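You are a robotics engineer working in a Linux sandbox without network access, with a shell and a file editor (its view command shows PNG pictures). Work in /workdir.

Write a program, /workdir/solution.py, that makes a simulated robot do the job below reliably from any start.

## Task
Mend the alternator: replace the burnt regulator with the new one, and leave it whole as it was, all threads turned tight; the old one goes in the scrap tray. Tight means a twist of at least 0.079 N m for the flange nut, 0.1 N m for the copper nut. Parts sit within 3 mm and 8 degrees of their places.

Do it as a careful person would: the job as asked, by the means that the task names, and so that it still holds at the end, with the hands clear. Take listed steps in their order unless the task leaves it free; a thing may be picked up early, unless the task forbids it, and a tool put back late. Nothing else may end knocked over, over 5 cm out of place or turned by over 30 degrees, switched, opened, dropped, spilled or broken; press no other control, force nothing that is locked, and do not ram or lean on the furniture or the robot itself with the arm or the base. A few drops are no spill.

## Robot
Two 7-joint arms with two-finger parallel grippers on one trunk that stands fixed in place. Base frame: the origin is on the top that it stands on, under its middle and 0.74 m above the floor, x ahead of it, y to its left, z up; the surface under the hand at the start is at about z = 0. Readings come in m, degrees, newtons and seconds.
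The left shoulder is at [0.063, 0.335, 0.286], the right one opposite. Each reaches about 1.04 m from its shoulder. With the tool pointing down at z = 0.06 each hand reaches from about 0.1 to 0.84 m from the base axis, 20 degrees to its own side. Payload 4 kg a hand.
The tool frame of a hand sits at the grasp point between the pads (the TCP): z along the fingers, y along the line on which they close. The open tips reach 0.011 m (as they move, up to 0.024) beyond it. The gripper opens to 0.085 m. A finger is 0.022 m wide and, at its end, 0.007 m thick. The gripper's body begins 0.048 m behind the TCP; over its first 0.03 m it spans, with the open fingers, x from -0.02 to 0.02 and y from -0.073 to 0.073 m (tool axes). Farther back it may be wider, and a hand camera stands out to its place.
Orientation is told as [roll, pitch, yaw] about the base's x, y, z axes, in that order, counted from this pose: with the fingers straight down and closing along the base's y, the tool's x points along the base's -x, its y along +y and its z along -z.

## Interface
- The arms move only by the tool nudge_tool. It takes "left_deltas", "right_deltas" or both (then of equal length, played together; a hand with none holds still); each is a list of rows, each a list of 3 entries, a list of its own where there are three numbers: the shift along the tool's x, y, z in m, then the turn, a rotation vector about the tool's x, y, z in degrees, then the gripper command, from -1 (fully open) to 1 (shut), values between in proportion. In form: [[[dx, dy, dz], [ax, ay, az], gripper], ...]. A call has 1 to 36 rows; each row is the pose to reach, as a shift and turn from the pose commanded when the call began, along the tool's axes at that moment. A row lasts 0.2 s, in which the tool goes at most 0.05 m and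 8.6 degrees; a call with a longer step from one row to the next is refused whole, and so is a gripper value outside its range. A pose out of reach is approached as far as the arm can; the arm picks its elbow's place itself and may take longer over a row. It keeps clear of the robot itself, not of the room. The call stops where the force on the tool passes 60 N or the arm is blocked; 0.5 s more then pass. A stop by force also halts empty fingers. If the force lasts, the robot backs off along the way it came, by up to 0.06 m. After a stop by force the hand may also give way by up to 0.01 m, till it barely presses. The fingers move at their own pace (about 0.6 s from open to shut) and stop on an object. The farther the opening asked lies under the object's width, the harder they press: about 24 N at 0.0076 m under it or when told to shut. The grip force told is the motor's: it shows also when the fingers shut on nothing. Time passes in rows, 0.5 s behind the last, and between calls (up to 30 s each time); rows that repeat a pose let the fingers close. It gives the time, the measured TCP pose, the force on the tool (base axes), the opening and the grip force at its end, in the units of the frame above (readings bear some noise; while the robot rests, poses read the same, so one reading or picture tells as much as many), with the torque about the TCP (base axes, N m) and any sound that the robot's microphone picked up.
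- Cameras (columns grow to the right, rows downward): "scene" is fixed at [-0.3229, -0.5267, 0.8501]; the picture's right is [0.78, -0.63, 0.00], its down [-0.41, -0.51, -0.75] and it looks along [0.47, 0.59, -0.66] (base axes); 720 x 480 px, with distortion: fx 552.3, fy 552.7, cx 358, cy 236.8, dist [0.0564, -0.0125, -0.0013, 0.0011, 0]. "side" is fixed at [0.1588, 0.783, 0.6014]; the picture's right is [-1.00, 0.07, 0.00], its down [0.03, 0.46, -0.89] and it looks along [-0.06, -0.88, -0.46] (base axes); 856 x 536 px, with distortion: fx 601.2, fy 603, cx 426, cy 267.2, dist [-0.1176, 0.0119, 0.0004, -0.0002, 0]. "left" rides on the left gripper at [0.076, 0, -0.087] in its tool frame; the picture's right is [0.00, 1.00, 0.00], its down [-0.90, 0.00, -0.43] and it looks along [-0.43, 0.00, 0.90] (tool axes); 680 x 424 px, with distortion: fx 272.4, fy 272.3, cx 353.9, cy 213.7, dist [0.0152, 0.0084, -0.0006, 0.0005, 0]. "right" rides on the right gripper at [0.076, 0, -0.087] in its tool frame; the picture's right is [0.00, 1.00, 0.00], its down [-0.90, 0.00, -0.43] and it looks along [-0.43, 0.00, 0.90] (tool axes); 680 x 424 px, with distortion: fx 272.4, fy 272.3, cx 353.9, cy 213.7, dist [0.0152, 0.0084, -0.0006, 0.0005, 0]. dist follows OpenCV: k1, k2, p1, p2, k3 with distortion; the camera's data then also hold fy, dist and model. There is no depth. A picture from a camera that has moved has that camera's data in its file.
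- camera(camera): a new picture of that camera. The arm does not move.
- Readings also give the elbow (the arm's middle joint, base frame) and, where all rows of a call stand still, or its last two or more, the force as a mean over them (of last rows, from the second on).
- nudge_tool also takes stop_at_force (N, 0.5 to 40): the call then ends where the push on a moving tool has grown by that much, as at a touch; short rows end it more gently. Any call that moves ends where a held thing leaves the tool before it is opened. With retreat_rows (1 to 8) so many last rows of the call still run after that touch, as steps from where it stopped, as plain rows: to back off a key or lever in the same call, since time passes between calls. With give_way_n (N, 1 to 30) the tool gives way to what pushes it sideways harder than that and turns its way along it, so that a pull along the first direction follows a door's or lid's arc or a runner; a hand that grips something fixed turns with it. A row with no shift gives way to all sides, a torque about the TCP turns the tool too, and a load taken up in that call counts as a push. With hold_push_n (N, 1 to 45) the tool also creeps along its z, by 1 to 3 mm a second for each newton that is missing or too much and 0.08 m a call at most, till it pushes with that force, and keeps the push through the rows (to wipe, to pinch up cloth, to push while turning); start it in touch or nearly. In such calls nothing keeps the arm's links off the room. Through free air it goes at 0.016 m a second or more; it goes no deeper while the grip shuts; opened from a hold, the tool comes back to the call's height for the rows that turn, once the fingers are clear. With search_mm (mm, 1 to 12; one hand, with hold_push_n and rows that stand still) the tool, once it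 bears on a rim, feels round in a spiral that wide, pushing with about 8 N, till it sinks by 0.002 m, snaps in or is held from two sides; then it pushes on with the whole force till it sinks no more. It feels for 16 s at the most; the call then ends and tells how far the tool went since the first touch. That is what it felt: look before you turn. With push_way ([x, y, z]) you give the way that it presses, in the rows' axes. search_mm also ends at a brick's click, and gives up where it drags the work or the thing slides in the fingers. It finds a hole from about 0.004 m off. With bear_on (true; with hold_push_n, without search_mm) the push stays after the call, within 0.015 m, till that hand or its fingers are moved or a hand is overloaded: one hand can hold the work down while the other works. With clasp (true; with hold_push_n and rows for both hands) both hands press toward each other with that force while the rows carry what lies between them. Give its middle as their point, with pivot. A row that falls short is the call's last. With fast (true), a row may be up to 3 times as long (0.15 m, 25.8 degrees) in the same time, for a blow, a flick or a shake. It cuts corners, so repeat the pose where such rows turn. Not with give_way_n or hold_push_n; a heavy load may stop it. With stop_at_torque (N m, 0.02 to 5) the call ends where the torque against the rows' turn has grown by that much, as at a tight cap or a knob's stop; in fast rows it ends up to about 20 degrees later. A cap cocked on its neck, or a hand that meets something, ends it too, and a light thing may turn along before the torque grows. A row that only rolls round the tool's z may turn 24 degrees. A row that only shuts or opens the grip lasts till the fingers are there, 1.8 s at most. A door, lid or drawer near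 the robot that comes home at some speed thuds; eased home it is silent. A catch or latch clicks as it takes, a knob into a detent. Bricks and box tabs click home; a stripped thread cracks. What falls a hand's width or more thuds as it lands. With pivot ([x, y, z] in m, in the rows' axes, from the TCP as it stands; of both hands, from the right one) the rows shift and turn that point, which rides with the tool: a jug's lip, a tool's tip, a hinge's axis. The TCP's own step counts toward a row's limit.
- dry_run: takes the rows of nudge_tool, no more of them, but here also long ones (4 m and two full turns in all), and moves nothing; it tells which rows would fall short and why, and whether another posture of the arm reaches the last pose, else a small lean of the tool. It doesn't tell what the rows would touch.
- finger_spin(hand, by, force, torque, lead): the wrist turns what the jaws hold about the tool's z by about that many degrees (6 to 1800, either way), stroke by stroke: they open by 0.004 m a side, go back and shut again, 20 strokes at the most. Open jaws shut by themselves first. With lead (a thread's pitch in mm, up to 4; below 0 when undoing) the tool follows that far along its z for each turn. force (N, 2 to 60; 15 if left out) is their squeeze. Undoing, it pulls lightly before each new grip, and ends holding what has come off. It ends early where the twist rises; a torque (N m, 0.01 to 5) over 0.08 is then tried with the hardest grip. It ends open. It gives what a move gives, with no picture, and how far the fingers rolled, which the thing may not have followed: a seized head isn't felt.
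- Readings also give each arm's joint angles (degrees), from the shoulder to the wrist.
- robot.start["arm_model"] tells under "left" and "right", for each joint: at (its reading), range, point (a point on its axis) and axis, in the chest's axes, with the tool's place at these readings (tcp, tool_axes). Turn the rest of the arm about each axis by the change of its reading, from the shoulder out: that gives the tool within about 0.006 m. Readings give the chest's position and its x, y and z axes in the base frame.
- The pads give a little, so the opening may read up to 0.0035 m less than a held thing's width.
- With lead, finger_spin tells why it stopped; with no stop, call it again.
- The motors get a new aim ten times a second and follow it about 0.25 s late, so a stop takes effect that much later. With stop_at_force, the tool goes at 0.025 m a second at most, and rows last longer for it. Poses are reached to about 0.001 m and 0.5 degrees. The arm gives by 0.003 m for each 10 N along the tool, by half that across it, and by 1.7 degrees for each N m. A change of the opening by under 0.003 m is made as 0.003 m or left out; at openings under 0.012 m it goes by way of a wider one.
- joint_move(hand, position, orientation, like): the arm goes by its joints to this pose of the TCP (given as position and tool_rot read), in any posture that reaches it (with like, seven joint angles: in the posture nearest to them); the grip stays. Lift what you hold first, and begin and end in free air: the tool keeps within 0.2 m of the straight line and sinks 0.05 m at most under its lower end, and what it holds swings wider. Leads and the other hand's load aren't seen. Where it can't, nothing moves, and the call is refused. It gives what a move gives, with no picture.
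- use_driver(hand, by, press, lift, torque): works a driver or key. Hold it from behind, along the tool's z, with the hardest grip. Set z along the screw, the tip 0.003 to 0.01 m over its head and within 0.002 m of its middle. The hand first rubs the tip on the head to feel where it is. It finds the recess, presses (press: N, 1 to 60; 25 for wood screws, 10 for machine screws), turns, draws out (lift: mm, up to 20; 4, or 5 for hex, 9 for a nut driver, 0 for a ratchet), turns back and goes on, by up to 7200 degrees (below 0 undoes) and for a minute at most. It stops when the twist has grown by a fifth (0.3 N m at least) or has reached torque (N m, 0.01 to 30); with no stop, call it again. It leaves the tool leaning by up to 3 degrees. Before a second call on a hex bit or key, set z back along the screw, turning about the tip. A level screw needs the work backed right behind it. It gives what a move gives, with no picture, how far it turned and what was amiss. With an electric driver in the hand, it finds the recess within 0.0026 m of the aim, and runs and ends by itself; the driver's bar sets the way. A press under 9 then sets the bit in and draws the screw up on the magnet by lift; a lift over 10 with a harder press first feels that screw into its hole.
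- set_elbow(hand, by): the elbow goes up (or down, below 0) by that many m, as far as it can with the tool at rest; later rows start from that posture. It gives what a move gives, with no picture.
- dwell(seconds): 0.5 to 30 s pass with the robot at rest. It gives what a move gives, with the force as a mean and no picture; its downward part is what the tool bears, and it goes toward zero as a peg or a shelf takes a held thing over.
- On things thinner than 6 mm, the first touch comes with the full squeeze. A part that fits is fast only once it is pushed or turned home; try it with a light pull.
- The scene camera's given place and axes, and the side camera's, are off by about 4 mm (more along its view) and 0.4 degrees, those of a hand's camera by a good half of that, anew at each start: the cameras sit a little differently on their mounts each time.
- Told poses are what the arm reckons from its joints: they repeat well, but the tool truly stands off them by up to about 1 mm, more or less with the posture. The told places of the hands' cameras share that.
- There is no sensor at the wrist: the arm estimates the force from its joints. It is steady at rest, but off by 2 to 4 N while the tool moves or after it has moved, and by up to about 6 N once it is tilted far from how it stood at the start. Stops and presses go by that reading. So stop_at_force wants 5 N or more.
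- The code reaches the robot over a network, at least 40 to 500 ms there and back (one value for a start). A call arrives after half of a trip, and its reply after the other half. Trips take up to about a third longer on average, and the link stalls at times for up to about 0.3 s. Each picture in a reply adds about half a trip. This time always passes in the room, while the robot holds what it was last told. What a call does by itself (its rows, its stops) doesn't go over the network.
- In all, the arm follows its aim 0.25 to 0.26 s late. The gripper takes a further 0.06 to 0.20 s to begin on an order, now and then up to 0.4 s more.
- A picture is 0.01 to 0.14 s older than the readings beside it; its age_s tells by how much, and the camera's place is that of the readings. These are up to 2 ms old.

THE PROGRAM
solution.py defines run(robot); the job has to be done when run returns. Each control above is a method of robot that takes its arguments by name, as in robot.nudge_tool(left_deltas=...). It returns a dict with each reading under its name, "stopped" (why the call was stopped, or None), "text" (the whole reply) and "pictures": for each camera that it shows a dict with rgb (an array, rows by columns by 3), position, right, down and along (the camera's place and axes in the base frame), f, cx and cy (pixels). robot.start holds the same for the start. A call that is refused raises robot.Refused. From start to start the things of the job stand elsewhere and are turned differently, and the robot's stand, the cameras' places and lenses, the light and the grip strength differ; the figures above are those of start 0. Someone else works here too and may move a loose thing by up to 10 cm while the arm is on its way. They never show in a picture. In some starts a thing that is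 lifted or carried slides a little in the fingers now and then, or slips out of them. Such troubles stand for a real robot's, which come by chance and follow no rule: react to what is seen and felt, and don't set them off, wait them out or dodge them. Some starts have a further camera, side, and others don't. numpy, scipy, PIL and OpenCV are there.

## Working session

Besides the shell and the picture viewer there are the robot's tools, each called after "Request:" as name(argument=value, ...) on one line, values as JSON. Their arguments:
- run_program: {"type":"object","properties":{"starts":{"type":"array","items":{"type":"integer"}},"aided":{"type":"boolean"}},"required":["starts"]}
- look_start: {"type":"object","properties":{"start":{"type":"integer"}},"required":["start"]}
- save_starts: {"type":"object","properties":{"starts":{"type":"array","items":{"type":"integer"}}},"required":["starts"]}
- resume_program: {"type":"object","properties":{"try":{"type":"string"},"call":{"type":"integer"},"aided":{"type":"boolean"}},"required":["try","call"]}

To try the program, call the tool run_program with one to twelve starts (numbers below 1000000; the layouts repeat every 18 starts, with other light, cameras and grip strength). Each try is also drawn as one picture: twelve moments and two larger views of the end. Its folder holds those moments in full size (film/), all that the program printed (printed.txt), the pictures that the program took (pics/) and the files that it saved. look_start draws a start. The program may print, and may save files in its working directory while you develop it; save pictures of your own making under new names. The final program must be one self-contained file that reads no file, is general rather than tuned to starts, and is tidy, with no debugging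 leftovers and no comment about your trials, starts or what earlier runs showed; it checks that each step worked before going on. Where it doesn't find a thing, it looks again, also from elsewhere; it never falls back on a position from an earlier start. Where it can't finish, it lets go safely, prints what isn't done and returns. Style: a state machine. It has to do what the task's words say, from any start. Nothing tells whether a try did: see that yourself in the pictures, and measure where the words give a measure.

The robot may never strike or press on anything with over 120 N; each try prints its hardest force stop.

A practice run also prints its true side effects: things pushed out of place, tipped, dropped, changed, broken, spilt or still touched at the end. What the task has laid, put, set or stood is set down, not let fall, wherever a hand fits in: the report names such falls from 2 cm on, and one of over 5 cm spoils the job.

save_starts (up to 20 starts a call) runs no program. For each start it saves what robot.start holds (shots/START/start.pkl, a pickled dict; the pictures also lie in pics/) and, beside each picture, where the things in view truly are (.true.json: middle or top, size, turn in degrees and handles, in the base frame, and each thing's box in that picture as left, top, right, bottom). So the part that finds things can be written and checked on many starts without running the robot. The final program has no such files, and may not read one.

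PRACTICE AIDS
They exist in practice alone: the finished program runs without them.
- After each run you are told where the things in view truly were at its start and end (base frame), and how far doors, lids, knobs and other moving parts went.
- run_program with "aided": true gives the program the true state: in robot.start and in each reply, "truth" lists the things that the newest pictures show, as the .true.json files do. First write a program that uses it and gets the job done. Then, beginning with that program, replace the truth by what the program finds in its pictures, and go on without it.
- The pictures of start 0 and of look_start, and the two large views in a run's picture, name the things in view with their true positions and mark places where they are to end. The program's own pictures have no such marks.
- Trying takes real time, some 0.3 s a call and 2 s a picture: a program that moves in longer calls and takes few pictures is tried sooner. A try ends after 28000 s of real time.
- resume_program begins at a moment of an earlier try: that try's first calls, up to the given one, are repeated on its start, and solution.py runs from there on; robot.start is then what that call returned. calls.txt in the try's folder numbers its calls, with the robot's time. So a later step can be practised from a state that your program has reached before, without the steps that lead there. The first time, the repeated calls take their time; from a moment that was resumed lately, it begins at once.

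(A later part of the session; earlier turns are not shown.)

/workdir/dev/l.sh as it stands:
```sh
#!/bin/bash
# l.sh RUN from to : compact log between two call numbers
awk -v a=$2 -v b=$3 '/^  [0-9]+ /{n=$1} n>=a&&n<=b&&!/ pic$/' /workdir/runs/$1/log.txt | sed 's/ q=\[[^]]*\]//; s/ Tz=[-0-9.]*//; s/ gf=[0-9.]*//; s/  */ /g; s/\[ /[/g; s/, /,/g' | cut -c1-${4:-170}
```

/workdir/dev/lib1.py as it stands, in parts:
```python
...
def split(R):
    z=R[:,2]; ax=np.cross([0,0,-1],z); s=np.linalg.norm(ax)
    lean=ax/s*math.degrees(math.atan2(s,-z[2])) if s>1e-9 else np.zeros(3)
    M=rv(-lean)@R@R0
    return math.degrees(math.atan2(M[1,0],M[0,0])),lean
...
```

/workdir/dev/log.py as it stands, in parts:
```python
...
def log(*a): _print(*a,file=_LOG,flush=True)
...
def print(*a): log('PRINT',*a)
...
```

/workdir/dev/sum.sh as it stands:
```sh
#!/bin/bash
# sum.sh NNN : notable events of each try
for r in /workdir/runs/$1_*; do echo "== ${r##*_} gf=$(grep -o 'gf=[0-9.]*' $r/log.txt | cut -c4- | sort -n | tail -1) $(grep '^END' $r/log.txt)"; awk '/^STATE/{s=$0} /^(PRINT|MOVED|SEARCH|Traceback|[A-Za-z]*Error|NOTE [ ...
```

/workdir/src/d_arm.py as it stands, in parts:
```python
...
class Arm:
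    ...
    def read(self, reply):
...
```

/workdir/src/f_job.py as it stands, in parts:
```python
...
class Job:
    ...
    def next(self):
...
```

```bash
cd /workdir && cat src/c_vision.py
```

```text
# ---------------------------------------------------------------------------- vision

def camera_pose(data):
    turn = Rotation.from_matrix(np.transpose([data["right"], data["down"], data["along"]]))
    return motion(1000 * np.array(data["position"], float), turn.as_rotvec(degrees=True))


class Picture:
    """A picture from a hand's camera, with its colours taken relative to the table's white."""

    def __init__(self, data, arm):
        self.arm, self.opening, self.told = arm, arm.opening, camera_pose(data)
        self.hand = self.told @ inverse(arm.mount)
        self.focus = np.array([data["f"], data.get("fy", data["f"])])
        self.centre = np.array([data["cx"], data["cy"]])
        self.distortion = np.array(data.get("dist", np.zeros(5)), float)
        rgb = np.asarray(data["rgb"], np.float32)[..., :3]
        some = rgb[::4, ::4].reshape(-1, 3)
        grey = some[some.min(1) >= 0.7 * some.max(1)]
        white = np.median(grey[grey.sum(1) >= np.percentile(grey.sum(1), 65)], axis=0)
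        self.tone = cv2.GaussianBlur(rgb / white, (0, 0), 0.6)
        self.size = np.array(rgb.shape[1::-1])

    @property
    def camera(self):
        return self.told @ self.arm.mount_error

    @property
    def eye(self):
        return self.camera[:3, 3]

    def project(self, points, camera=None):
        x, y, z = np.moveaxis(apply(inverse(self.camera if camera is None else camera), points), -1, 0)
        x, y = x / np.maximum(z, 1e-3), y / np.maximum(z, 1e-3)
        k1, k2, p1, p2, k3 = self.distortion
        r2 = np.minimum(x * x + y * y, 3)
        scale = 1 + r2 * (k1 + r2 * (k2 + r2 * k3)) + 2 * np.clip(p1 * y + p2 * x, -0.1, 0.1)
        return np.stack([x * scale + p2 * r2, y * scale + p1 * r2], -1) * self.focus + self.centre

    def pixel_at(self, pose):
        """How wide a pixel is at this pose."""
        return math.dist(self.eye, pose[:3, 3]) / self.focus[0]

    def sight_lines(self, pixels):
        flat = ((pixels - self.centre) / self.focus).reshape(-1, 1, 2)
        flat = cv2.undistortPoints(flat, np.eye(3), self.distortion).reshape(-1, 2)
        return level(flat, 1) @ self.camera[:3, :3].T

    def clear(self, screens=(), margin=2):
        """The pixels that show neither the fingers nor any of these solids."""
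        covered = np.zeros(self.size[::-1], np.uint8)
        if screens:
            columns, rows = (np.arange(1, size, 3) for size in self.size)
            ends = self.eye + 3000 * self.sight_lines(lattice(rows, columns)[:, ::-1])
            hit = np.any([solid.blocks(self.eye, ends, swell=2) for solid in screens], axis=0)
            covered = cv2.resize(hit.reshape(len(rows), -1).astype(np.uint8), tuple(self.size),
                                 interpolation=cv2.INTER_NEAREST)
        for solid in finger_solids(self.opening):
            corners = self.project(apply(self.hand, solid.corners)).round().astype(np.int32)
            cv2.fillConvexPoly(covered, cv2.convexHull(corners), 1)
        covered[[0, -1]] = covered[:, [0, -1]] = 1
        return cv2.dilate(covered, np.ones((2 * margin + 1,) * 2, np.uint8)) == 0

    def at(self, image, pixels):
        columns, rows = np.moveaxis(np.clip(pixels + 0.5, 0, self.size - 1).astype(int), -1, 0)
        return image[rows, columns]

    def colour(self, test, blur):
        return cv2.GaussianBlur(test(*np.moveaxis(self.tone, -1, 0)), (0, 0), blur)

    @cached_property
    def grain(self):
        """The way across the edge at each pixel, as a complex number with twice that angle."""
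        down, right = np.gradient(self.tone, axis=(0, 1))
        twice = ((right + 1j * down) ** 2).sum(2)
        distinct = ramp(np.sqrt(abs(twice) / (self.tone.mean(2) + 0.02)), 0.015, 0.06)
        return gaussian_filter(distinct * twice / (abs(twice) + 1e-9), 0.8)

    def nearest_edges(self, pixels, normals, reach):
        """How far along each normal the nearest strong edge lies, and how distinct it is."""
        steps = np.arange(-reach - 1, reach + 1.01, 0.25)
        across = pixels[:, None] + steps[:, None] * normals[:, None]
        along = normals[:, None, ::-1] * (1, -1)
        profile = sum(cv2.remap(self.tone, (across + side * along).astype(np.float32), None,
                                cv2.INTER_CUBIC) for side in (-1, 0, 1)) / 3
        slope = np.linalg.norm(profile[:, 4:] - profile[:, :-4], axis=2)
        slope /= np.sqrt(profile.mean((1, 2)) + 0.02)[:, None]
        before, here, after, steps = slope[:, :-2], slope[:, 1:-1], slope[:, 2:], steps[3:-3]
        peaks = (here >= before) & (here > after)
        best = np.arange(len(pixels)), (peaks * here * np.exp(-(steps / reach) ** 2)).argmax(1)
        bend = np.minimum(before[best] - 2 * here[best] + after[best], -1e-6)
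        shift = np.clip(0.5 * (before[best] - after[best]) / bend, -1, 1)
        return steps[best[1]] + 0.25 * shift, peaks[best] * ramp(here[best], 0.02, 0.1)


def find_pattern(pictures, pattern, xs, ys, screens, yaws=None):
    """The pose among those given at which the pattern agrees best, and how well (0 to 1)."""
    spots, places = np.vstack([pattern.inside, pattern.outside]), level(lattice(xs, ys), 0)
    layers = []
    for picture in pictures:
        clear = picture.clear(screens, margin=4)
        layers.append((picture, np.dstack([picture.colour(pattern.colour, pattern.blur) * clear, clear])))
    best = (-1, None)
    for yaw in pattern.yaws if yaws is None else yaws:
        points = places[:, None] + apply(frame(yaw=yaw), spots)
        sums = sum(picture.at(layer, picture.project(points)) for picture, layer in layers)
        share = sums[..., 0] / np.maximum(sums[..., 1], 1)
        score = share[:, :len(pattern.inside)].mean(1) - share[:, len(pattern.inside):].mean(1)
        if score.max() > best[0]:
            best = (score.max(), frame(*places[score.argmax()], yaw))
    return best[1], best[0]


def about(pose, reach):
    x, y = pose[:2, 3]
    return x - reach, x + reach, y - reach, y + reach


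def search(pictures, pattern, area, screens=()):
    """Looks for a pattern over an area (x from, x to, y from, y to), first coarsely, then finely."""
    step = pattern.step
    pose, _ = find_pattern(pictures, pattern, np.arange(*area[:2], step), np.arange(*area[2:], step), screens)
    near = np.linspace(-1.5, 1.5, 13)
    yaws = yaw_of(pose) + near * (pattern.yaws[1] - pattern.yaws[0]) if len(pattern.yaws) > 1 else None
    return find_pattern(pictures, pattern, pose[0, 3] + step * near, pose[1, 3] + step * near, screens, yaws)


def shown_edges(picture, shape, pose, clear):
    """The shape's edge points that the picture shows, their pixels and the normals there."""
    points, tangents = shape.edges(apply(inverse(pose), picture.eye))
    pixels = picture.project(apply(pose, points))
    way = picture.project(apply(pose, points + tangents)) - pixels
    length = np.linalg.norm(way, axis=1)
    shown = picture.at(clear, pixels) & (length > 0.2)
    return points[shown], pixels[shown], way[shown, ::-1] * (1, -1) / length[shown, None]


def match_edges(picture, shape, poses, shifts):
    """Which of the poses, under which of the shifts, lays the shape best on the picture's edges."""
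    clear = picture.clear()
    grain, best = picture.grain * clear, (-1.0, poses[0])
    for pose in poses:
        points, _, normals = shown_edges(picture, shape, pose, np.ones_like(clear))
        every = max(1, len(points) // 100)
        pixels = picture.project(apply(pose, points[::every]) + shifts[:, None])
        agreement = (picture.at(grain, pixels) @ (normals[::every] @ (1, -1j)) ** 2).real
        scores = agreement / np.maximum(picture.at(clear, pixels).sum(1), 0.5 * pixels.shape[1] + 1)
        if scores.max() > best[0]:
            best = (scores.max(), motion(shifts[scores.argmax()]) @ pose)
    return best


def fit_edges(pictures, shape, guess, slack, axes=None, start=None, reaches=(4, 3, 2, 1.5), calibrate=False):
    """Moves a shape until its edges lie on those of the pictures.

    slack tells how uncertain the guess is along and about the axes (by default its own). With
    calibrate, the camera's place on the hand is mended too. Gives the pose and the share of
    the edges that are found.
    """
    axes, pose = (guess if given is None else given for given in (axes, start))
    arm, within = pictures[0].arm, inverse(axes) @ guess
    slack = np.r_[slack, (3, 3, 3, 0.4, 0.4, 0.4) if calibrate else np.zeros(6)]
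    free, values, share = slack > 0, np.zeros(12), 0.0
    first_error, clears = arm.mount_error, [picture.clear() for picture in pictures]

    def unpack(scaled):
        values[free] = scaled * slack[free]
        return axes @ motion(values[:3], values[3:6]) @ within, first_error @ motion(values[6:9], values[9:])

    def misses(scaled, marks):
        trial, error = unpack(scaled)
        return np.concatenate([
            ((picture.project(apply(trial, points), picture.told @ error) - pixels) * normals).sum(1)
            for picture, points, pixels, normals in marks])

    def costs(change, scaled, marks, weights, scale):
        miss = misses(scaled + change, marks) / scale
        tamed = scale * np.sign(miss) * np.sqrt(np.log1p(miss * miss))
        return np.r_[weights * tamed, 0.1 * math.sqrt(len(miss) / len(marks)) * (scaled + change)]

    step = inverse(axes) @ pose @ inverse(within)
    scaled = np.r_[step[:3, 3], turn_of(step), np.zeros(6)][free] / slack[free]
    for reach in reaches:
        marks, weights = [], []
        for picture, clear in zip(pictures, clears):
            points, pixels, normals = shown_edges(picture, shape, pose, clear)
            if len(points) >= 12:
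                offsets, distinct = picture.nearest_edges(pixels, normals, reach)
                marks.append((picture, points, pixels + offsets[:, None] * normals, normals))
                weights.extend(distinct)
        if not marks:
            return pose, 0.0
        weights = np.array(weights)
        scaled += least_squares(costs, np.zeros(len(scaled)), max_nfev=8,
                                args=(scaled, marks, weights, max(0.35, reach / 4))).x
        share = np.mean((weights > 0.25) & (np.abs(misses(scaled, marks)) < 0.9))
        pose, arm.mount_error = unpack(scaled)
    return pose, float(share)


def steps_within(reach, step):
    return step * np.arange(-round(reach / step), round(reach / step) + 1)


def turned_ways(picture, kind, pose, reach):
    """The pose, turned by up to so much, in steps that the picture tells apart."""
    step = math.degrees(2.5 * picture.pixel_at(pose) / kind.shape.radius)
    return [pose @ frame(yaw=yaw) for yaw in steps_within(0 if kind.round else min(reach, 180), step)]


def rate(picture, kind, guess, slack, axes=None):
    """How well (0 to 2) a part shows within about three times the slack of the guess, and at which pose."""
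    axes = guess if axes is None else axes
    shifts = lattice(*(steps_within(3 * along, 1.6 * picture.pixel_at(guess)) for along in slack[:3]))
    poses = turned_ways(picture, kind, guess, 3 * slack[5])
    score, start = match_edges(picture, kind.shape, poses, shifts @ axes[:3, :3].T)
    slack = np.r_[slack[:5], 0 if kind.round else slack[5]]
    pose, share = fit_edges([picture], kind.shape, guess, slack, axes, start)
    return score + share, pose


def sight(picture, kind, guess, slack, axes=None, least=0.85):
    """The pose of a part that is near the guess, or None."""
    score, pose = rate(picture, kind, guess, slack, axes)
    return pose if score > least else None


def rate_in_all(pictures, kind, guess, slack):
    """Of the poses that the single pictures suggest, the one on which they agree best, with its score."""
    poses = [rate(picture, kind, guess, slack)[1] for picture in pictures]
    scores = [np.mean([rate(picture, kind, pose, (0.5, 0.5, 0, 0, 0, 2))[0] for picture in pictures])
              for pose in poses]
    return max(scores), poses[np.argmax(scores)]


def scan(picture, kind, places):
    """How well, and at which poses, something like a part shows among these places."""
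    busy = picture.clear() & (cv2.blur(abs(picture.grain), (15, 15)) > 0.08)
    places, found = places[picture.at(busy, picture.project(places + (0, 0, 8)))], []
    tiles = np.unique(places // (48, 48, 80), axis=0, return_inverse=True)[1].ravel()
    for tile in np.unique(tiles):
        some = places[tiles == tile]
        poses = turned_ways(picture, kind, frame(*some[0]), 180)
        found.append(match_edges(picture, kind.shape, poses, some - some[0]))
    return [(score, pose) for score, pose in found if score > 0.25]


def bare_table(pictures, cells, screens):
    """Which cells of the table are seen with nothing on them."""
    seen, marked = np.zeros(len(cells), bool), np.zeros(len(cells), bool)
    for picture in pictures:
        tone = cv2.GaussianBlur(picture.tone, (0, 0), 1.0)
        bright = tone.mean(2)
        slope = np.hypot(*np.gradient(bright)) / (bright + 0.1)
        plain = (slope < 0.035) & (bright > 0.3) & (np.ptp(tone, axis=2) < 0.4 * bright)
        pixels = picture.project(cells)
        shown = picture.at(picture.clear(screens, margin=6), pixels)
        seen |= shown
        marked |= shown & ~picture.at(cv2.erode(plain.astype(np.uint8), np.ones((3, 3))) > 0, pixels)
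    return seen & ~marked


def cover_yaw(pictures, pose, marks):
    """The cover's pose, turned to where these bright marks on it show best."""
    turns = [pose @ frame(yaw=yaw) for yaw in range(360)]
    points = np.array([apply(turn, marks) for turn in turns])
    score = sum(picture.at((1 - picture.colour(dark, 3)) * picture.clear(), picture.project(points))
                for picture in pictures)
    return turns[int(np.argmax(score.sum(1)))]


def calibrate(close, far, guess):
    """Finds the alternator and the camera's true place on the hand from views all round it."""
    arm = close[0].arm
    arm.mount_error = np.eye(4)
    middles = [search([picture], COVER_PATTERN, about(guess, 24))[0][:2, 3] for picture in close]
    terms = np.vstack([np.c_[np.eye(2), -picture.hand[:2, :2]] for picture in close])
    x, y, *shift = np.linalg.lstsq(terms, np.ravel(middles), rcond=None)[0]
    arm.mount_error = motion((inverse(close[0].told) @ close[0].hand)[:3, :2] @ shift)
    pose = cover_yaw(close, frame(x, y), [*level(STUDS, COVER_TOP + 6), (*COVER_LABEL, COVER_TOP)])
    return fit_edges(close + far, whole_shape(), pose, (3, 3, 0, 0, 0, 5),
                     reaches=(7, 5, 4, 3, 2, 1.5, 1.5), calibrate=True)
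```

```bash
cd /workdir && dev/sum.sh 030 8; for r in runs/030_*; do echo -n "$(grep -c untwist $r/log.txt) "; done; echo; for r in runs/029_*; do echo -n "$(grep -c untwist $r/log.txt) "; done
```

```text
== start103 gf=21.6 END t 1159.9
  TAKE_OFF flange nut 0.0 call 74 ::   99 [291] l 3 [174.2 109.3 207.6  29.8] w=0.0 gf=15.3 F=[1.3, -0.7, -1.8] Tz=-0.09 q=[41, 0, -21, 127, 0, 53, -92] T [  0.2   0.8 -40.6 -28.8] tilt 0 stopped in row 3 (l
  TAKE_OFF flange nut 0.0 call 74 :: PRINT flange nut: it has slipped out of the fingers
  TAKE_OFF flange nut 0.0 call 74 :: NOTE HAND [([0.174, 0.11, 0.171], -89.0, 0), ([0.174, 0.03, 0.165], -90.0, 0)]
  FIT alternator cover 0.0 call 252 ::   254 [631] l 15 [322.8 319.6 254.3  -0.2] w=0.0 gf=16.4 F=[-0.1, -2.0, -1.9] Tz=-0.09 q=[51, -5, 46, 121, 4, 63, -7] T [   7.3    2.9 -254.3   66.2] tilt 0 stopped in ro
  FIT alternator cover 0.0 call 252 :: PRINT alternator cover: the arm has not got there (stopped in row 5 (left hand): the held thing left the tool; the commanded pose is now the measured one)
  FIT alternator cover 0.0 call 252 :: NOTE HAND [([0.331, 0.322, 0.024], -24.0, 0)]
== start104 gf=23.6 END t 1127.4
  PUT_ASIDE copper nut 0.0 call 57 ::   59 [174] l 23 [252.1 149.1 234.4   8.7] w=0.0 gf=16.7 F=[-2.0, 0.4, 1.0] Tz=0.11 q=[-58, -14, -84, 120, -16, 62, -28] T [  -6.6    1.  -231.4 -108.7] tilt 165 stopped i
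  PUT_ASIDE copper nut 0.0 call 57 :: PRINT copper nut: the arm has not got there (stopped in row 13 (left hand): the held thing left the tool; the commanded pose is now the measured one)
  PUT_ASIDE copper nut 0.0 call 57 :: NOTE HAND [([0.245, 0.149, 0.01], 170.0, 165)]
== start105 gf=35.5 END t 1025.6
== start106 gf=29.6 END t 1007.2
== start107 gf=24.7 END t 1489.5
  PUT_ASIDE flange nut 0.0 call 145 :: PRINT flange nut: it does not lie where it was set down
  PUT_ASIDE flange nut 0.0 call 145 :: NOTE LOOSE [([0.289, 0.203, 0.004], 60.0, 0), ([0.06, -0.208, 0.004], -105.0, 0)]
  PICK_UP flange nut 180 call 259 :: PRINT flange nut: the fingers have not taken it
  PICK_UP flange nut 180 call 259 :: NOTE LOOSE [([0.289, 0.203, 0.004], 60.0, 0), ([0.06, -0.209, 0.005], -105.0, 0)]
  PICK_UP flange nut 104 call 293 :: PRINT flange nut: it is not where it was
  PICK_UP flange nut 104 call 293 :: NOTE LOOSE [([0.289, 0.203, 0.004], 60.0, 0), ([0.06, -0.209, 0.004], -105.0, 0)]
== start108 gf=30.6 END t 2435.8
  TAKE_OFF burnt regulator 0.0 call 167 :: PRINT burnt regulator: it has slipped out of the fingers
  TAKE_OFF burnt regulator 0.0 call 167 :: NOTE HAND [([0.117, 0.07, 0.147], -90.0, 1)]
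  SCRAP burnt regulator 0.0 call 182 ::   184 [512] l 14 [114.7  22.8 219.7 -21.4] w=0.0 gf=21.4 F=[-0.2, 1.5, -2.0] Tz=0.07 q=[84, 7, 5, 117, -1, 57, -57] T abs [109.2  62.5 125.   60. ] tilt 7 stopped in row 
  SCRAP burnt regulator 0.0 call 182 :: PRINT burnt regulator: the arm has not got there (stopped in row 5 (left hand): the held thing left the tool; the commanded pose is now the measured one)
  SCRAP burnt regulator 0.0 call 182 :: NOTE HAND [([0.106, 0.057, 0.143], -30.0, 7)]
  PICK_UP burnt regulator 0.0 call 210 :: PRINT burnt regulator: the fingers have met something
  PICK_UP burnt regulator 0.0 call 210 :: NOTE LOOSE [([0.108, 0.057, 0.143], -30.0, 8)]
  PICK_UP burnt regulator 0.0 call 245 :: PRINT burnt regulator: the fingers have met something
== start110 gf=42.4 END t 1259.8
== start117 gf=30.5 END t 6917.7
  TAKE_OFF insulating bush 0.0 call 62 ::   67 [181] l 8 [185.3  99.7 203.5 -60.2] w=7.5 gf=29.7 F=[0.7, 1.7, -0.5] Tz=-0.35 q=[15, 4, -48, 125, 4, 52, -5] T [ -0.6  -0.  -42.5  62.2] tilt 0 stopped in row 6 (lef
  TAKE_OFF insulating bush 0.0 call 62 :: PRINT insulating bush: it has slipped out of the fingers
  TAKE_OFF insulating bush 0.0 call 62 :: NOTE HAND [([0.185, 0.1, 0.167], -88.0, 0)]
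  PUT_ASIDE slip ring guard 0.0 call 171 ::   173 [498] l 34 [101.7 -48.6 224.9 -88.3] w=0.0 gf=24.0 F=[1.5, 1.0, 0.6] Tz=-0.15 q=[102, 15, 24, 106, -7, 60, 13]  stopped in row 13 (left hand): the held thing left t
  PUT_ASIDE slip ring guard 0.0 call 171 :: PRINT slip ring guard: the arm has not got there (stopped in row 13 (left hand): the held thing left the tool; the commanded pose is now the measured one)
  PUT_ASIDE slip ring guard 0.0 call 171 :: NOTE HAND []
  PICK_UP slip ring guard 90 call 230 :: PRINT slip ring guard: no hand can get at it
  PICK_UP slip ring guard 90 call 230 :: NOTE LOOSE [([0.173, -0.125, 0.018], 122.0, 90)]
== start119 gf=30.7 END t 1010.6
== start120 gf=23.5 END t 4959.3
  PUT_ASIDE flange nut 0.0 call 174 ::   176 [308] l 27 [ 95.4 -31.  220.7 -48.6] w=0.0 gf=16.3 F=[0.1, -2.2, -1.0] Tz=-0.05 q=[85, 13, 2, 108, -1, 58, -35] T abs [174. -20. 161.   0.] tilt 0 stopped in row 13
  PUT_ASIDE flange nut 0.0 call 174 :: PRINT flange nut: the arm has not got there (stopped in row 13 (left hand): the held thing left the tool; the commanded pose is now the measured one)
  PUT_ASIDE flange nut 0.0 call 174 :: NOTE HAND [([0.104, -0.02, 0.005], 82.0, 0), ([0.174, -0.02, 0.165], -90.0, 0)]
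  PICK_UP flange nut 180 call 386 :: PRINT flange nut: no hand can get at it
  PICK_UP flange nut 180 call 386 :: NOTE LOOSE [([0.104, -0.02, 0.004], 82.0, 0), ([0.174, -0.02, 0.165], 83.0, 0)]
  PICK_UP flange nut 0.0 call 412 :: PRINT flange nut: no hand can get at it
  PICK_UP flange nut 0.0 call 412 :: NOTE LOOSE [([0.104, -0.02, 0.004], 82.0, 0), ([0.174, -0.02, 0.165], 83.0, 0)]
  PICK_UP flange nut 104 call 438 :: PRINT flange nut: no hand can get at it
== start121 gf=45.6 END t 1064.8
  PICK_UP new regulator 0.0 call 183 :: PRINT new regulator: it is not where it was
  PICK_UP new regulator 0.0 call 183 :: NOTE LOOSE [([0.026, -0.117, 0.012], -136.0, 0)]
== start122 gf=30.6 END t 1577.1
  FIT new regulator 0.0 call 191 :: PRINT new regulator: it does not go on
  FIT new regulator 0.0 call 191 :: NOTE HAND [([0.114, 0.121, 0.192], -88.0, 3)]
  FIT new regulator 0.0 call 242 :: PRINT new regulator: it does not go on
  FIT new regulator 0.0 call 242 :: NOTE HAND [([0.115, 0.121, 0.191], -88.0, 3)]
  FIT new regulator 0.0 call 293 :: PRINT new regulator: it does not go on
  FIT new regulator 0.0 call 293 :: NOTE HAND [([0.114, 0.121, 0.191], -88.0, 3)]
  FIT new regulator 0.0 call 344 :: PRINT new regulator: it does not go on
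  FIT new regulator 0.0 call 344 :: NOTE HAND [([0.114, 0.122, 0.191], -88.0, 3)]
0 0 2 0 1 3 1 5 2 13 0 0 
3 7 3 9 0 1 1 1 1 0 2 0 
```

```bash
cd /workdir && dev/l.sh 030_start108 172 252 200; cat runs/030_start108/printed.txt | head -30
```

```text
 172 [495] l 11 [104. 69.2 206.2 0.1] w=35.3 F=[0.3,1.1,-2.6] T [19.4 0.9 -72.2 -0.1] tilt 1 
PRINT burnt regulator: it has slipped out of the fingers
NOTE HAND [([0.117,0.07,0.147],-90.0,1)]
STATE BACK_OFF burnt regulator 0.0 call 172 t 495 cpu 14
 173 [496] l 1 [104. 69.1 204.9 0.1] w=58.3 F=[0.5,1.2,-1.9] T [19.4 1.1 -70.9 -0.1] tilt 0 
 174 [498] l 4 [103.7 69.2 250.6 0.1] w=58.3 F=[0.9,2.1,-3.2] T [19.7 1.2 -116.6 -0.1] tilt 0 
STATE SEARCH burnt regulator 0.0 call 174 t 498 cpu 14
 176 [500] l 7 [104.6 75.5 204.1 -16.1] w=58.3 F=[0.5,1.9,-1.5] T [19.2 -0.3 -70.2 16.1] tilt 0 
STATE TAKE_OFF burnt regulator 0.0 call 177 t 500 cpu 15
 179 [504] l 6 [103.8 69.8 189.3 0.1] w=58.3 F=[1.3,2.9,-1.3] T [19.6 0.2 -55.3 -0.1] tilt 0 
 180 [506] l 8 [103.4 69.5 159.1 0.1] w=58.3 F=[0.3,2.0,-0.9] T [20. 0.5 -25.1 -0.1] tilt 0 
 181 [508] l 1 [103.4 69.4 159.4 0.1] w=43.9 F=[0.4,2.2,-1.0] T [20. 0.6 -25.4 -0.1] tilt 0 
 182 [511] l 11 [103.9 69.5 204.8 0.1] w=43.9 F=[1.1,1.1,-3.5] T [20.5 0.5 -25.8 -0.1] tilt 0 
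STATE SCRAP burnt regulator 0.0 call 182 t 511 cpu 15
 184 [512] l 14 [114.7 22.8 219.7 -21.4] w=0.0 F=[-0.2,1.5,-2.0] T abs [109.2 62.5 125. 60. ] tilt 7 stopped in row 5 (left hand): the held thing left the tool; the commanded pose is now the measured 
PRINT burnt regulator: the arm has not got there (stopped in row 5 (left hand): the held thing left the tool; the commanded pose is now the measured one)
NOTE HAND [([0.106,0.057,0.143],-30.0,7)]
STATE BACK_OFF burnt regulator 0.0 call 184 t 512 cpu 15
 185 [514] l 1 [114.8 22.9 219.5 -21.5] w=57.6 F=[-0.5,1.5,-2.0] T [-17.4 35.1 -93.8 81.5] tilt 8 
 186 [515] l 5 [114.4 23. 264.6 -21.5] w=57.6 F=[1.3,2.7,-3.3] T [-16.7 34.9 -138.9 81.5] tilt 8 
STATE SEARCH burnt regulator 0.0 call 186 t 515 cpu 15
 188 [518] l 6 [103.9 75.5 203.9 -16.3] w=57.6 F=[-0.5,1.6,-3.4] T [10.4 -10.4 -77.9 76.3] tilt 8 
 191 [522] l 12 [119.1 79.5 220. -76.7] w=57.6 F=[1.2,-0.2,-2.9] T [14.4 -11.4 -94.1 136.7] tilt 8 
 194 [524] l 6 [198.4 38.4 219.2 -64.7] w=57.6 F=[-0.4,1.6,0.9] T abs [111.2 62.5 126. 60. ] tilt 8 
 197 [527] l 8 [141. 168.3 220. -63.7] w=57.6 F=[1.4,2.6,-2.3] T abs [111.2 62.5 126. 60. ] tilt 8 
 200 [530] l 8 [44.8 117.2 220.7 -93.9] w=57.6 F=[0.2,2.9,-1.0] T abs [111.2 62.5 126. 60. ] tilt 8 
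 203 [533] l 7 [92.3 -12.2 220.3 -84.6] w=57.6 F=[-0.2,2.6,-1.6] T abs [111.2 62.5 126. 60. ] tilt 8 
 places [[113.0,61.0,134.0],[153.0,-45.0,0.0],[241.0,91.0,0.0],[255.0,81.0,0.0],[-7.0,-159.0,0.0],[239.0,71.0,0.0]] true [([108,57,143],8)]
 206 [565] l 6 [109.7 81.9 204. -78.6] w=57.6 F=[-0.1,2.6,-0.7] T [19.1 -2.2 -78. 138.6] tilt 8 
 rests 1 [(0.0,1.28,[112.0,61.0,129.0,60.0]),(180,1.11,[109.0,56.0,125.0,-29.0])] bare False true ([108,57,143],8)
 209 [600] l 19 [97. 46.7 203.9 40.9] w=57.6 F=[-0.2,1.4,-0.4] T [20.8 2.8 -78. 19.1] tilt 8 
 rests 2 [(0.0,1.47,[113.0,62.0,131.0,60.0]),(180,1.07,[109.0,56.0,125.0,-29.0])] bare False true ([108,57,143],8)
STATE PICK_UP burnt regulator 0.0 call 210 t 600 cpu 343
 212 [636] l 25 [101.8 48.4 203.3 -119.9] w=57.6 F=[0.2,0.5,-1.8] T [-26.4 -4.6 -74.5 179.9] tilt 8 
 sight burnt regulator 0.0 1.35 vs guess [-1.2 0.9 -0.1 0.3 -1.8 -0.3] vs true [0.1 -1.6 5.1 -0.4] tilt 8
 215 [638] l 4 [101. 46.1 188.7 -120.4] w=57.6 F=[-1.3,3.8,1.8] T [-25.1 -4.2 -60.5 -179.6] tilt 8 
 216 [640] l 8 [102.7 45.9 177. -120.3] w=58.1 F=[5.3,1.0,-4.8] T [-23.2 -4.6 -48.9 -179.7] tilt 8 stopped in row 4 (left hand): the force on the tool changed by as much as was asked; the commanded po
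PRINT burnt regulator: the fingers have met something
NOTE LOOSE [([0.108,0.057,0.143],-30.0,8)]
STATE BACK_OFF burnt regulator 0.0 call 216 t 640 cpu 344
 217 [641] l 1 [102.6 45.9 177.2 -120.3] w=58.1 F=[5.5,1.2,-5.3] T [-23.3 -4.6 -49.1 -179.7] tilt 8 
 218 [642] l 4 [100.7 46.9 223.4 -120.4] w=57.6 F=[2.6,1.1,-1.8] T [-27.7 -5.9 -95.1 -179.6] tilt 8 
STATE SEARCH burnt regulator 0.0 call 218 t 642 cpu 344
 220 [647] l 17 [102.5 75.8 204.5 -16.2] w=57.6 F=[0.5,1.9,-1.2] T [12.1 -10.6 -78.5 76.2] tilt 8 
 223 [651] l 12 [98.4 125.5 220.7 -79.3] w=57.6 F=[2.0,-0.4,-1.5] T abs [111.2 62.5 126. 60. ] tilt 8 
 226 [654] l 6 [129.5 205. 211.5 -60.7] w=57.6 F=[0.1,0.9,-1.2] T abs [111.2 62.5 126. 60. ] tilt 8 
 229 [657] l 9 [35.3 176.6 213.1 -99.2] w=57.6 F=[1.0,1.1,-1.2] T abs [111.2 62.5 126. 60. ] tilt 8 
 232 [660] l 10 [117.8 8.3 228.8 -150. ] w=57.6 F=[0.4,0.5,-0.7] T abs [111.2 62.5 126. 60. ] tilt 8 
 235 [664] l 15 [171.4 71.4 227.1 -66.8] w=57.6 F=[-0.7,0.9,-1.2] T abs [111.2 62.5 126. 60. ] tilt 8 
 places [[113.0,61.0,134.0],[139.0,-43.0,0.0],[171.0,-43.0,0.0],[239.0,25.0,0.0],[33.0,-121.0,0.0],[-31.0,327.0,0.0]] true [([108,57,143],8)]
 238 [696] l 5 [108.3 81.6 204. -78.7] w=57.6 F=[0.5,1.4,-0.8] T [19.4 -0.8 -78. 138.7] tilt 8 
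 rests 1 [(0.0,1.29,[112.0,61.0,131.0,60.0]),(180,1.02,[110.0,57.0,126.0,-30.0])] bare False true ([108,57,143],8)
 241 [731] l 19 [96.9 47.1 204.4 41. ] w=57.6 F=[-0.8,1.8,-0.3] T [21.1 2.1 -78.4 19. ] tilt 8 
 rests 2 [(0.0,1.23,[112.0,61.0,131.0,60.0]),(180,0.96,[110.0,57.0,126.0,-30.0])] bare False true ([108,57,143],8)
 244 [769] l 30 [132.9 69. 203.9 -158.8] w=57.6 F=[0.7,2.2,-1.5] T [22.4 -2. -77.9 -141.2] tilt 8 
 rests 3 [(0.0,1.23,[111.0,62.0,131.0,60.0]),(180,0.95,[110.0,57.0,126.0,-30.0])] bare False true ([108,57,143],8)
STATE PICK_UP burnt regulator 0.0 call 245 t 769 cpu 729
 247 [802] l 9 [100.8 47.2 203.2 -120. ] w=57.6 F=[0.3,2.7,-0.1] T [-25.8 -2.8 -75. 180. ] tilt 8 
 sight burnt regulator 0.0 1.29 vs guess [-0.3 -0.7 0.3 -1. -0.8 -0.4] vs true [0.2 -1.6 5.5 -0.4] tilt 8
 250 [804] l 4 [101.3 46.2 188.8 -120.6] w=57.6 F=[-0.8,0.4,0.1] T [-24.4 -4.6 -60.8 -179.4] tilt 8 
 251 [806] l 8 [102.6 45.8 174.2 -120.5] w=58.1 F=[3.7,-1.7,-3.3] T [-22.8 -5. -46.2 -179.5] tilt 8 stopped in row 5 (left hand): the force on the tool changed by as much as was asked; the commanded p
PRINT burnt regulator: the fingers have met something
NOTE LOOSE [([0.108,0.057,0.143],-30.0,8)]
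STATE BACK_OFF burnt regulator 0.0 call 251 t 806 cpu 730
 252 [806] l 1 [102.3 45.8 174.7 -120.2] w=58.3 F=[5.5,-2.5,-3.9] T [-23. -4.2 -46.8 -179.8] tilt 8 
end GIVE_UP burnt regulator 2436
```

```bash
cd /workdir && python3 - <<'P'
import glob,re
seen=set()
for r in sorted(glob.glob('runs/0*_start*')):
    try: L=open(r+'/log.txt').read().split('\n')
    except: continue
    if any(l.startswith('TIP') for l in L): continue
    st='';alt=None;ev=[]
    for i,l in enumerate(L):
        if l.startswith('STATE'): st=' '.join(l.split()[1:4])
        if l.startswith('SURVEY'): alt=re.findall(r'-?[\d.]+',l)[:2]
        if 'left the tool' in l and l.startswith('  ') or (l.startswith('PRINT') and 'slipped out' in l):
            n=next((x for x in L[i:i+4] if x.startswith('NOTE HAND')),None)
            if n and (not ev or ev[-1][1]!=n): ev.append((st,n))
    if ev: print(r[5:],alt,' | '.join(s[:22]+' '+re.sub(r'[\[\]() ]','',n[10:])[:50] for s,n in ev), 'END' if any('is mended' in l for l in L) else 'FAIL')
P
```

```text
023_start75 ['199.', '121.1'] FIT alternator cover 0.359,-0.256,0.024,-87.0,0 END
024_start10 ['201.', '119.2'] PUT_ASIDE copper nut 0.285,0.015,0.018,-11.0,9 | TAKE_OFF burnt regulat 0.167,0.121,0.146,-90.0,0 FAIL
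024_start83 ['200.7', '119.3'] PUT_ASIDE flange nut 0.318,0.088,0.016,10.0,0,0.174,0.08,0.165,-90.0,0 END
024_start84 ['199.8', '19.7'] SCRAP burnt regulator 0.198,-0.224,0.016,149.0,180 FAIL
024_start85 ['199.5', '69.3'] PICK_UP new regulator 0.11,-0.122,0.015,-137.0,0 END
029_start102 ['199.2', '19.7'] PUT_ASIDE copper nut 0.321,0.115,0.013,73.0,123 END
029_start96 ['200.8', '19.3'] PUT_ASIDE flange nut 0.324,0.16,0.005,125.0,3,0.174,-0.02,0.165,-90.0,0 END
029_start99 ['150.5', '68.9'] TAKE_OFF alternator co 0.15,0.07,0.153,-91.0,0 END
030_start103 ['201.1', '70.'] TAKE_OFF flange nut 0.174,0.11,0.171,-89.0,0,0.174,0.03,0.165,-90.0,0 | FIT alternator cover 0.331,0.322,0.024,-24.0,0 END
030_start104 ['150.', '121.5'] PUT_ASIDE copper nut 0.245,0.149,0.01,170.0,165 END
030_start108 ['151.', '69.7'] TAKE_OFF burnt regulat 0.117,0.07,0.147,-90.0,1 | SCRAP burnt regulator 0.106,0.057,0.143,-30.0,7 FAIL
030_start117 ['151.2', '70.1'] TAKE_OFF insulating bu 0.185,0.1,0.167,-88.0,0 | PUT_ASIDE slip ring  FAIL
030_start120 ['199.3', '20.5'] PUT_ASIDE flange nut 0.104,-0.02,0.005,82.0,0,0.174,-0.02,0.165,-90.0,0 FAIL
```

```bash
cd /workdir && grep -v '^  [0-9]' runs/030_start117/log.txt | sed -n '/PUT_ASIDE slip ring guard/,$p' | grep -v '^    sight' | cut -c1-170 | head -48; ls runs/030_start108/pics | head -40 | tr '\n' ' '
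```

```text
STATE PUT_ASIDE slip ring guard 0.0 call 171 t 494 cpu 15
PRINT slip ring guard: the arm has not got there (stopped in row 13 (left hand): the held thing left the tool; the commanded pose is now the measured one)
NOTE HAND []
STATE BACK_OFF slip ring guard 0.0 call 173 t 498 cpu 15
STATE SEARCH slip ring guard 0.0 call 175 t 501 cpu 15
    places [[145.0, -49.0, 0.0], [179.0, -123.0, 4.0], [135.0, -47.0, 0.0], [9.0, -63.0, 0.0], [47.0, -111.0, 0.0], [95.0, -49.0, 0.0]] true [([173, -125, 19], 90)]
    rests 1 [(61, 0.77, [141.0, -53.0, 0.0, -158.0]), (90, 0.74, [139.0, -49.0, 0.0, 18.0]), (180, 0.5, [142.0, -57.0, 0.0, -174.0]), (0.0, 0.41, [140.0, -51.0, 0.0, 23.0
    rests 2 [(180, 0.68, [147.0, -43.0, 0.0, 35.0]), (90, 0.68, [139.0, -49.0, 0.0, 18.0]), (61, 0.63, [141.0, -53.0, 0.0, -158.0]), (0.0, 0.52, [147.0, -40.0, 0.0, -162.
    rests 1 [(90, 1.71, [176.0, -125.0, 4.0, -148.0]), (61, 1.28, [177.0, -124.0, 4.0, 113.0]), (180, 1.25, [176.0, -120.0, 4.0, 140.0]), (0.0, 1.14, [175.0, -117.0, 4.0,
STATE TAKE_OFF burnt regulator 0.0 call 199 t 563 cpu 136
STATE SCRAP burnt regulator 0.0 call 204 t 576 cpu 136
    find yellow 1 [ 142.5 -147.5    0.    12. ] 0.89
STATE PICK_UP new regulator 0.0 call 213 t 590 cpu 136
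STATE FIT new regulator 0.0 call 221 t 604 cpu 137
STATE PICK_UP slip ring guard 90 call 230 t 618 cpu 137
PRINT slip ring guard: no hand can get at it
NOTE LOOSE [([0.173, -0.125, 0.018], 122.0, 90)]
STATE BACK_OFF slip ring guard 90 call 230 t 618 cpu 137
STATE SEARCH slip ring guard 90 call 232 t 621 cpu 137
    places [[241.0, 21.0, 0.0], [175.0, -127.0, 4.0], [145.0, -49.0, 0.0], [107.0, -51.0, 0.0], [131.0, -47.0, 0.0], [59.0, -65.0, 0.0]] true []
    rests 1 [(90, 0.74, [244.0, 22.0, 0.0, -91.0]), (61, 0.69, [242.0, 20.0, 0.0, 176.0]), (180, 0.45, [243.0, 20.0, 0.0, -52.0]), (0.0, 0.33, [245.0, 19.0, 0.0, -173.0])
    rests 2 [(61, 0.89, [245.0, 21.0, 0.0, 180.0]), (90, 0.63, [244.0, 22.0, 0.0, -91.0]), (180, 0.36, [243.0, 20.0, 0.0, -52.0]), (0.0, 0.18, [245.0, 19.0, 0.0, -173.0])
    rests 3 [(61, 0.7, [245.0, 21.0, 0.0, 180.0]), (90, 0.5, [244.0, 22.0, 0.0, -91.0]), (180, 0.34, [236.0, 22.0, 0.0, 88.0]), (0.0, 0.18, [236.0, 21.0, 0.0, -86.0])] ba
    rests 1 [(61, 1.4, [175.0, -121.0, 4.0, 121.0]), (90, 1.4, [176.0, -126.0, 4.0, -148.0]), (180, 1.24, [177.0, -120.0, 4.0, 140.0]), (0.0, 1.14, [178.0, -127.0, 4.0, -
    rests 2 [(90, 1.2, [176.0, -126.0, 4.0, -148.0]), (61, 1.18, [175.0, -121.0, 4.0, 121.0]), (180, 1.08, [175.0, -123.0, 4.0, 14.0]), (0.0, 1.01, [172.0, -124.0, 4.0, -
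    rests 3 [(90, 1.22, [176.0, -126.0, 4.0, -148.0]), (61, 1.12, [174.0, -123.0, 4.0, 39.0]), (180, 1.02, [175.0, -123.0, 4.0, 14.0]), (0.0, 0.96, [172.0, -124.0, 4.0, -
STATE PICK_UP slip ring guard 90 call 265 t 710 cpu 283
PRINT slip ring guard: no hand can get at it
NOTE LOOSE [([0.173, -0.125, 0.018], 122.0, 90)]
STATE BACK_OFF slip ring guard 90 call 265 t 710 cpu 283
STATE SEARCH slip ring guard 90 call 267 t 717 cpu 283
    places [[241.0, 27.0, 0.0], [131.0, -47.0, 0.0], [109.0, -51.0, 0.0], [173.0, -123.0, 4.0], [151.0, -49.0, 0.0], [241.0, -3.0, 0.0]] true []
    rests 1 [(90, 0.78, [244.0, 28.0, 0.0, -91.0]), (61, 0.69, [242.0, 25.0, 0.0, 178.0]), (180, 0.46, [243.0, 28.0, 0.0, -119.0]), (0.0, 0.21, [247.0, 27.0, 0.0, 70.0])]
    rests 2 [(61, 0.88, [245.0, 27.0, 0.0, -180.0]), (90, 0.65, [244.0, 28.0, 0.0, -91.0]), (180, 0.34, [243.0, 28.0, 0.0, -119.0]), (0.0, 0.16, [247.0, 27.0, 0.0, 70.0])
    rests 3 [(61, 0.71, [245.0, 27.0, 0.0, -180.0]), (90, 0.51, [244.0, 28.0, 0.0, -91.0]), (180, 0.33, [238.0, 28.0, 0.0, 92.0]), (0.0, 0.19, [236.0, 29.0, 0.0, -79.0])]
    rests 1 [(61, 1.19, [125.0, -49.0, 0.0, -150.0]), (90, 0.74, [132.0, -52.0, 0.0, -180.0]), (0.0, 0.48, [132.0, -53.0, 0.0, 174.0]), (180, 0.39, [130.0, -50.0, 0.0, 84
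    rests 2 [(61, 0.86, [125.0, -49.0, 0.0, -150.0]), (90, 0.64, [132.0, -52.0, 0.0, -180.0]), (180, 0.61, [128.0, -40.0, 0.0, 20.0]), (0.0, 0.52, [131.0, -41.0, 0.0, -15
    rests 3 [(61, 0.76, [125.0, -49.0, 0.0, -150.0]), (90, 0.65, [132.0, -52.0, 0.0, -180.0]), (180, 0.53, [128.0, -40.0, 0.0, 20.0]), (0.0, 0.46, [132.0, -55.0, 0.0, 177
    rests 1 [(61, 1.15, [107.0, -51.0, 0.0, -146.0]), (90, 0.67, [107.0, -51.0, 0.0, 16.0]), (0.0, 0.52, [112.0, -58.0, 0.0, 41.0]), (180, 0.45, [104.0, -47.0, 0.0, 93.0]
    rests 2 [(61, 0.74, [107.0, -51.0, 0.0, -146.0]), (180, 0.56, [110.0, -41.0, 0.0, 158.0]), (90, 0.55, [109.0, -41.0, 0.0, 90.0]), (0.0, 0.45, [110.0, -42.0, 0.0, -23.
    rests 3 [(61, 0.64, [107.0, -51.0, 0.0, -146.0]), (180, 0.51, [110.0, -41.0, 0.0, 158.0]), (90, 0.48, [111.0, -46.0, 0.0, 0.0]), (0.0, 0.32, [110.0, -42.0, 0.0, -23.0
    rests 1 [(61, 1.33, [176.0, -123.0, 4.0, 113.0]), (180, 1.23, [178.0, -125.0, 4.0, 111.0]), (0.0, 1.04, [177.0, -119.0, 4.0, 115.0])] bare False true ([173, -125, 18]
    rests 2 [(61, 1.25, [176.0, -123.0, 4.0, 113.0]), (0.0, 1.0, [172.0, -124.0, 4.0, -167.0]), (180, 1.0, [178.0, -125.0, 4.0, 111.0])] bare False true ([173, -125, 18],
    rests 3 [(61, 1.13, [176.0, -123.0, 4.0, 113.0]), (180, 1.0, [175.0, -120.0, 4.0, 33.0]), (0.0, 0.93, [172.0, -124.0, 4.0, -167.0])] bare False true ([173, -125, 18],
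    rests 1 [(61, 0.89, [159.0, -55.0, 0.0, -144.0]), (90, 0.66, [150.0, -48.0, 0.0, 18.0]), (180, 0.5, [152.0, -55.0, 0.0, -146.0]), (0.0, 0.33, [146.0, -54.0, 0.0, 16.0
    rests 2 [(61, 0.63, [151.0, -42.0, 0.0, 1.0]), (90, 0.59, [152.0, -40.0, 0.0, 89.0]), (0.0, 0.5, [152.0, -42.0, 0.0, -156.0]), (180, 0.49, [156.0, -44.0, 0.0, -152.0]
    rests 1 [(90, 0.78, [244.0, -0.0, 0.0, -92.0]), (61, 0.68, [244.0, -2.0, 0.0, -80.0]), (180, 0.34, [242.0, -5.0, 0.0, -15.0]), (0.0, 0.31, [247.0, -4.0, 0.0, -70.0])]
    rests 2 [(61, 0.62, [244.0, -2.0, 0.0, -80.0]), (90, 0.58, [244.0, -0.0, 0.0, -92.0]), (180, 0.48, [242.0, -2.0, 0.0, -58.0]), (0.0, 0.24, [247.0, -4.0, 0.0, -70.0])]
000_left.json 000_left.png 000_right.json 000_right.png 000_scene.json 000_scene.png 000_side.json 000_side.png 006_left.json 006_left.png 010_left.json 010_left.png 013_left.json 013_left.png 017_left.json 017_left.png 021_left.json 021_left.png 025_left.json 025_left.png 029_left.json 029_left.png 033_left.json 033_left.png 074_left.json 074_left.png 081_left.json 081_left.png 094_left.json 094_left.png 132_left.json 132_left.png 139_left.json 139_left.png 174_left.json 174_left.png 180_left.json 180_left.png 192_left.json 192_left.png 
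```

```bash
cd /workdir && cat dev/h.py | head -40; ls runs/030_start108/pics/*.png | sed -n 14,34p | xargs -n1 basename | tr '\n' ' '; cat runs/030_start108/pics/*.true.json 2>/dev/null | head -5; ls shots/0/ shots/0/pics
```

```text
import json,glob,os,sys,time
for f in sorted(glob.glob('/workdir/src/[a-z]_*.py')): exec(compile(open(f).read(),f,'exec'))
np.set_printoptions(precision=2,suppress=True,linewidth=160)
class FakeArm:
    def __init__(s): s.mount_error=np.eye(4)
def rd(f):
    d=json.load(open(f[:-4]+'.json')); d['rgb']=cv2.imread(f)[:,:,::-1].copy(); return d
def pic(f,arm,hand,opening):
    arm.pose=hand; arm.opening=opening
    if not hasattr(arm,'mount'): arm.mount=inverse(hand)@camera_pose(rd(f))
    p=Picture(rd(f),arm); p.file=f; return p
def handpose(p,rpy): return motion(1000*np.array(p),Rotation.from_euler('xyz',rpy,degrees=True).as_rotvec(degrees=True))@frame(yaw=180)
def oldpics(run,arm):
    import re
    L=[l for l in open(run+'/log.txt') if ' p=[' in l]; fs=sorted(glob.glob(run+'/pics/*_left.png'))[1:]
    out=[]
    for l,f in zip(L,fs):
        m=re.search(r'p=(\[.*?\]).*rot=(\[.*?\]).* w=(\S+)',l); out.append(pic(f,arm,handpose(eval(m[1]),eval(m[2])),1000*float(m[3])))
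    return out
def bgr(p,g=0.8): return (np.clip(p.tone*0.8,0,1)**g*255).astype(np.uint8)[...,::-1].copy()
def overlay(p,shape,pose,half=60,sc=4,txt='',size=None):
    P,uv,n=shown_edges(p,shape,pose,p.clear()); c=np.round(p.project(apply(pose,[np.mean(shape.outline,0)]))[0])
    M=np.array([[sc,0,sc*(half-c[0])],[0,sc,sc*(half-c[1])]],float)
    im=cv2.warpAffine(bgr(p),M,(int(2*half*sc),)*2,flags=cv2.INTER_CUBIC)
    for u in uv@M[:,:2].T+M[:,2]: cv2.circle(im,(int(round(u[0])),int(round(u[1]))),1 if sc>2 else 0,(0,255,0),-1)
    cv2.putText(im,txt,(3,12),0,.4,(0,255,255)); return im
def grid(ims,cols,out='tmp/a.png'):
    h=max(i.shape[0] for i in ims); w=max(i.shape[1] for i in ims); M=np.zeros(((len(ims)+cols-1)//cols*h,cols*w,3),np.uint8)
    for k,i in enumerate(ims): M[k//cols*h:k//cols*h+i.shape[0],k%cols*w:k%cols*w+i.shape[1]]=i
    cv2.imwrite(out,M)
def tpose(t):
    c=1000*np.array(t.get('centre',t.get('top'))); dx={'new regulator':6.4,'burnt regulator':6.4,'slip ring guard':2.5}.get(t['name'],0)
    return frame(c[0],c[1],1000*t.get('foot_top_z',[0])[0],t['yaw']+90)@frame(dx)
def err(a,b,m=360): return np.r_[(a-b)[:3,3],(yaw_of(a)-yaw_of(b)+m/2)%m-m/2].round(1)
import pickle
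RESTS={'copper nut':COPPER_NUT_RESTS,'flange nut':FLANGE_NUT_RESTS,'insulating bush':BUSH_RESTS,'alternator cover':(COVER,),'slip ring guard':GUARD_RESTS,'burnt regulator':BURNT_RESTS,'new regulator':NEW_RESTS}
KIND={n:r[0] for n,r in RESTS.items()}
def labelled(run,pred=lambda d:True):
    D=pickle.load(open(run+'/pics.pkl','rb')); fs=sorted(f for f in glob.glob(run+'/pics/*.png') if not os.path.basename(f).startswith('000'))
    assert len(fs)==len(D),(run,len(fs),len(D))
081_left.png 094_left.png 132_left.png 139_left.png 174_left.png 180_left.png 192_left.png 204_left.png 215_left.png 227_left.png 230_left.png 234_left.png 237_left.png 240_left.png 243_left.png 247_left.png 251_left.png 255_left.png 263_left.png 266_left.png 269_left.png shots/0/:
pics
start.pkl

shots/0/pics:
000_left.json
000_left.png
000_left.true.json
000_right.json
000_right.png
000_right.true.json
000_scene.json
000_scene.png
000_scene.true.json
000_side.json
000_side.png
000_side.true.json
```

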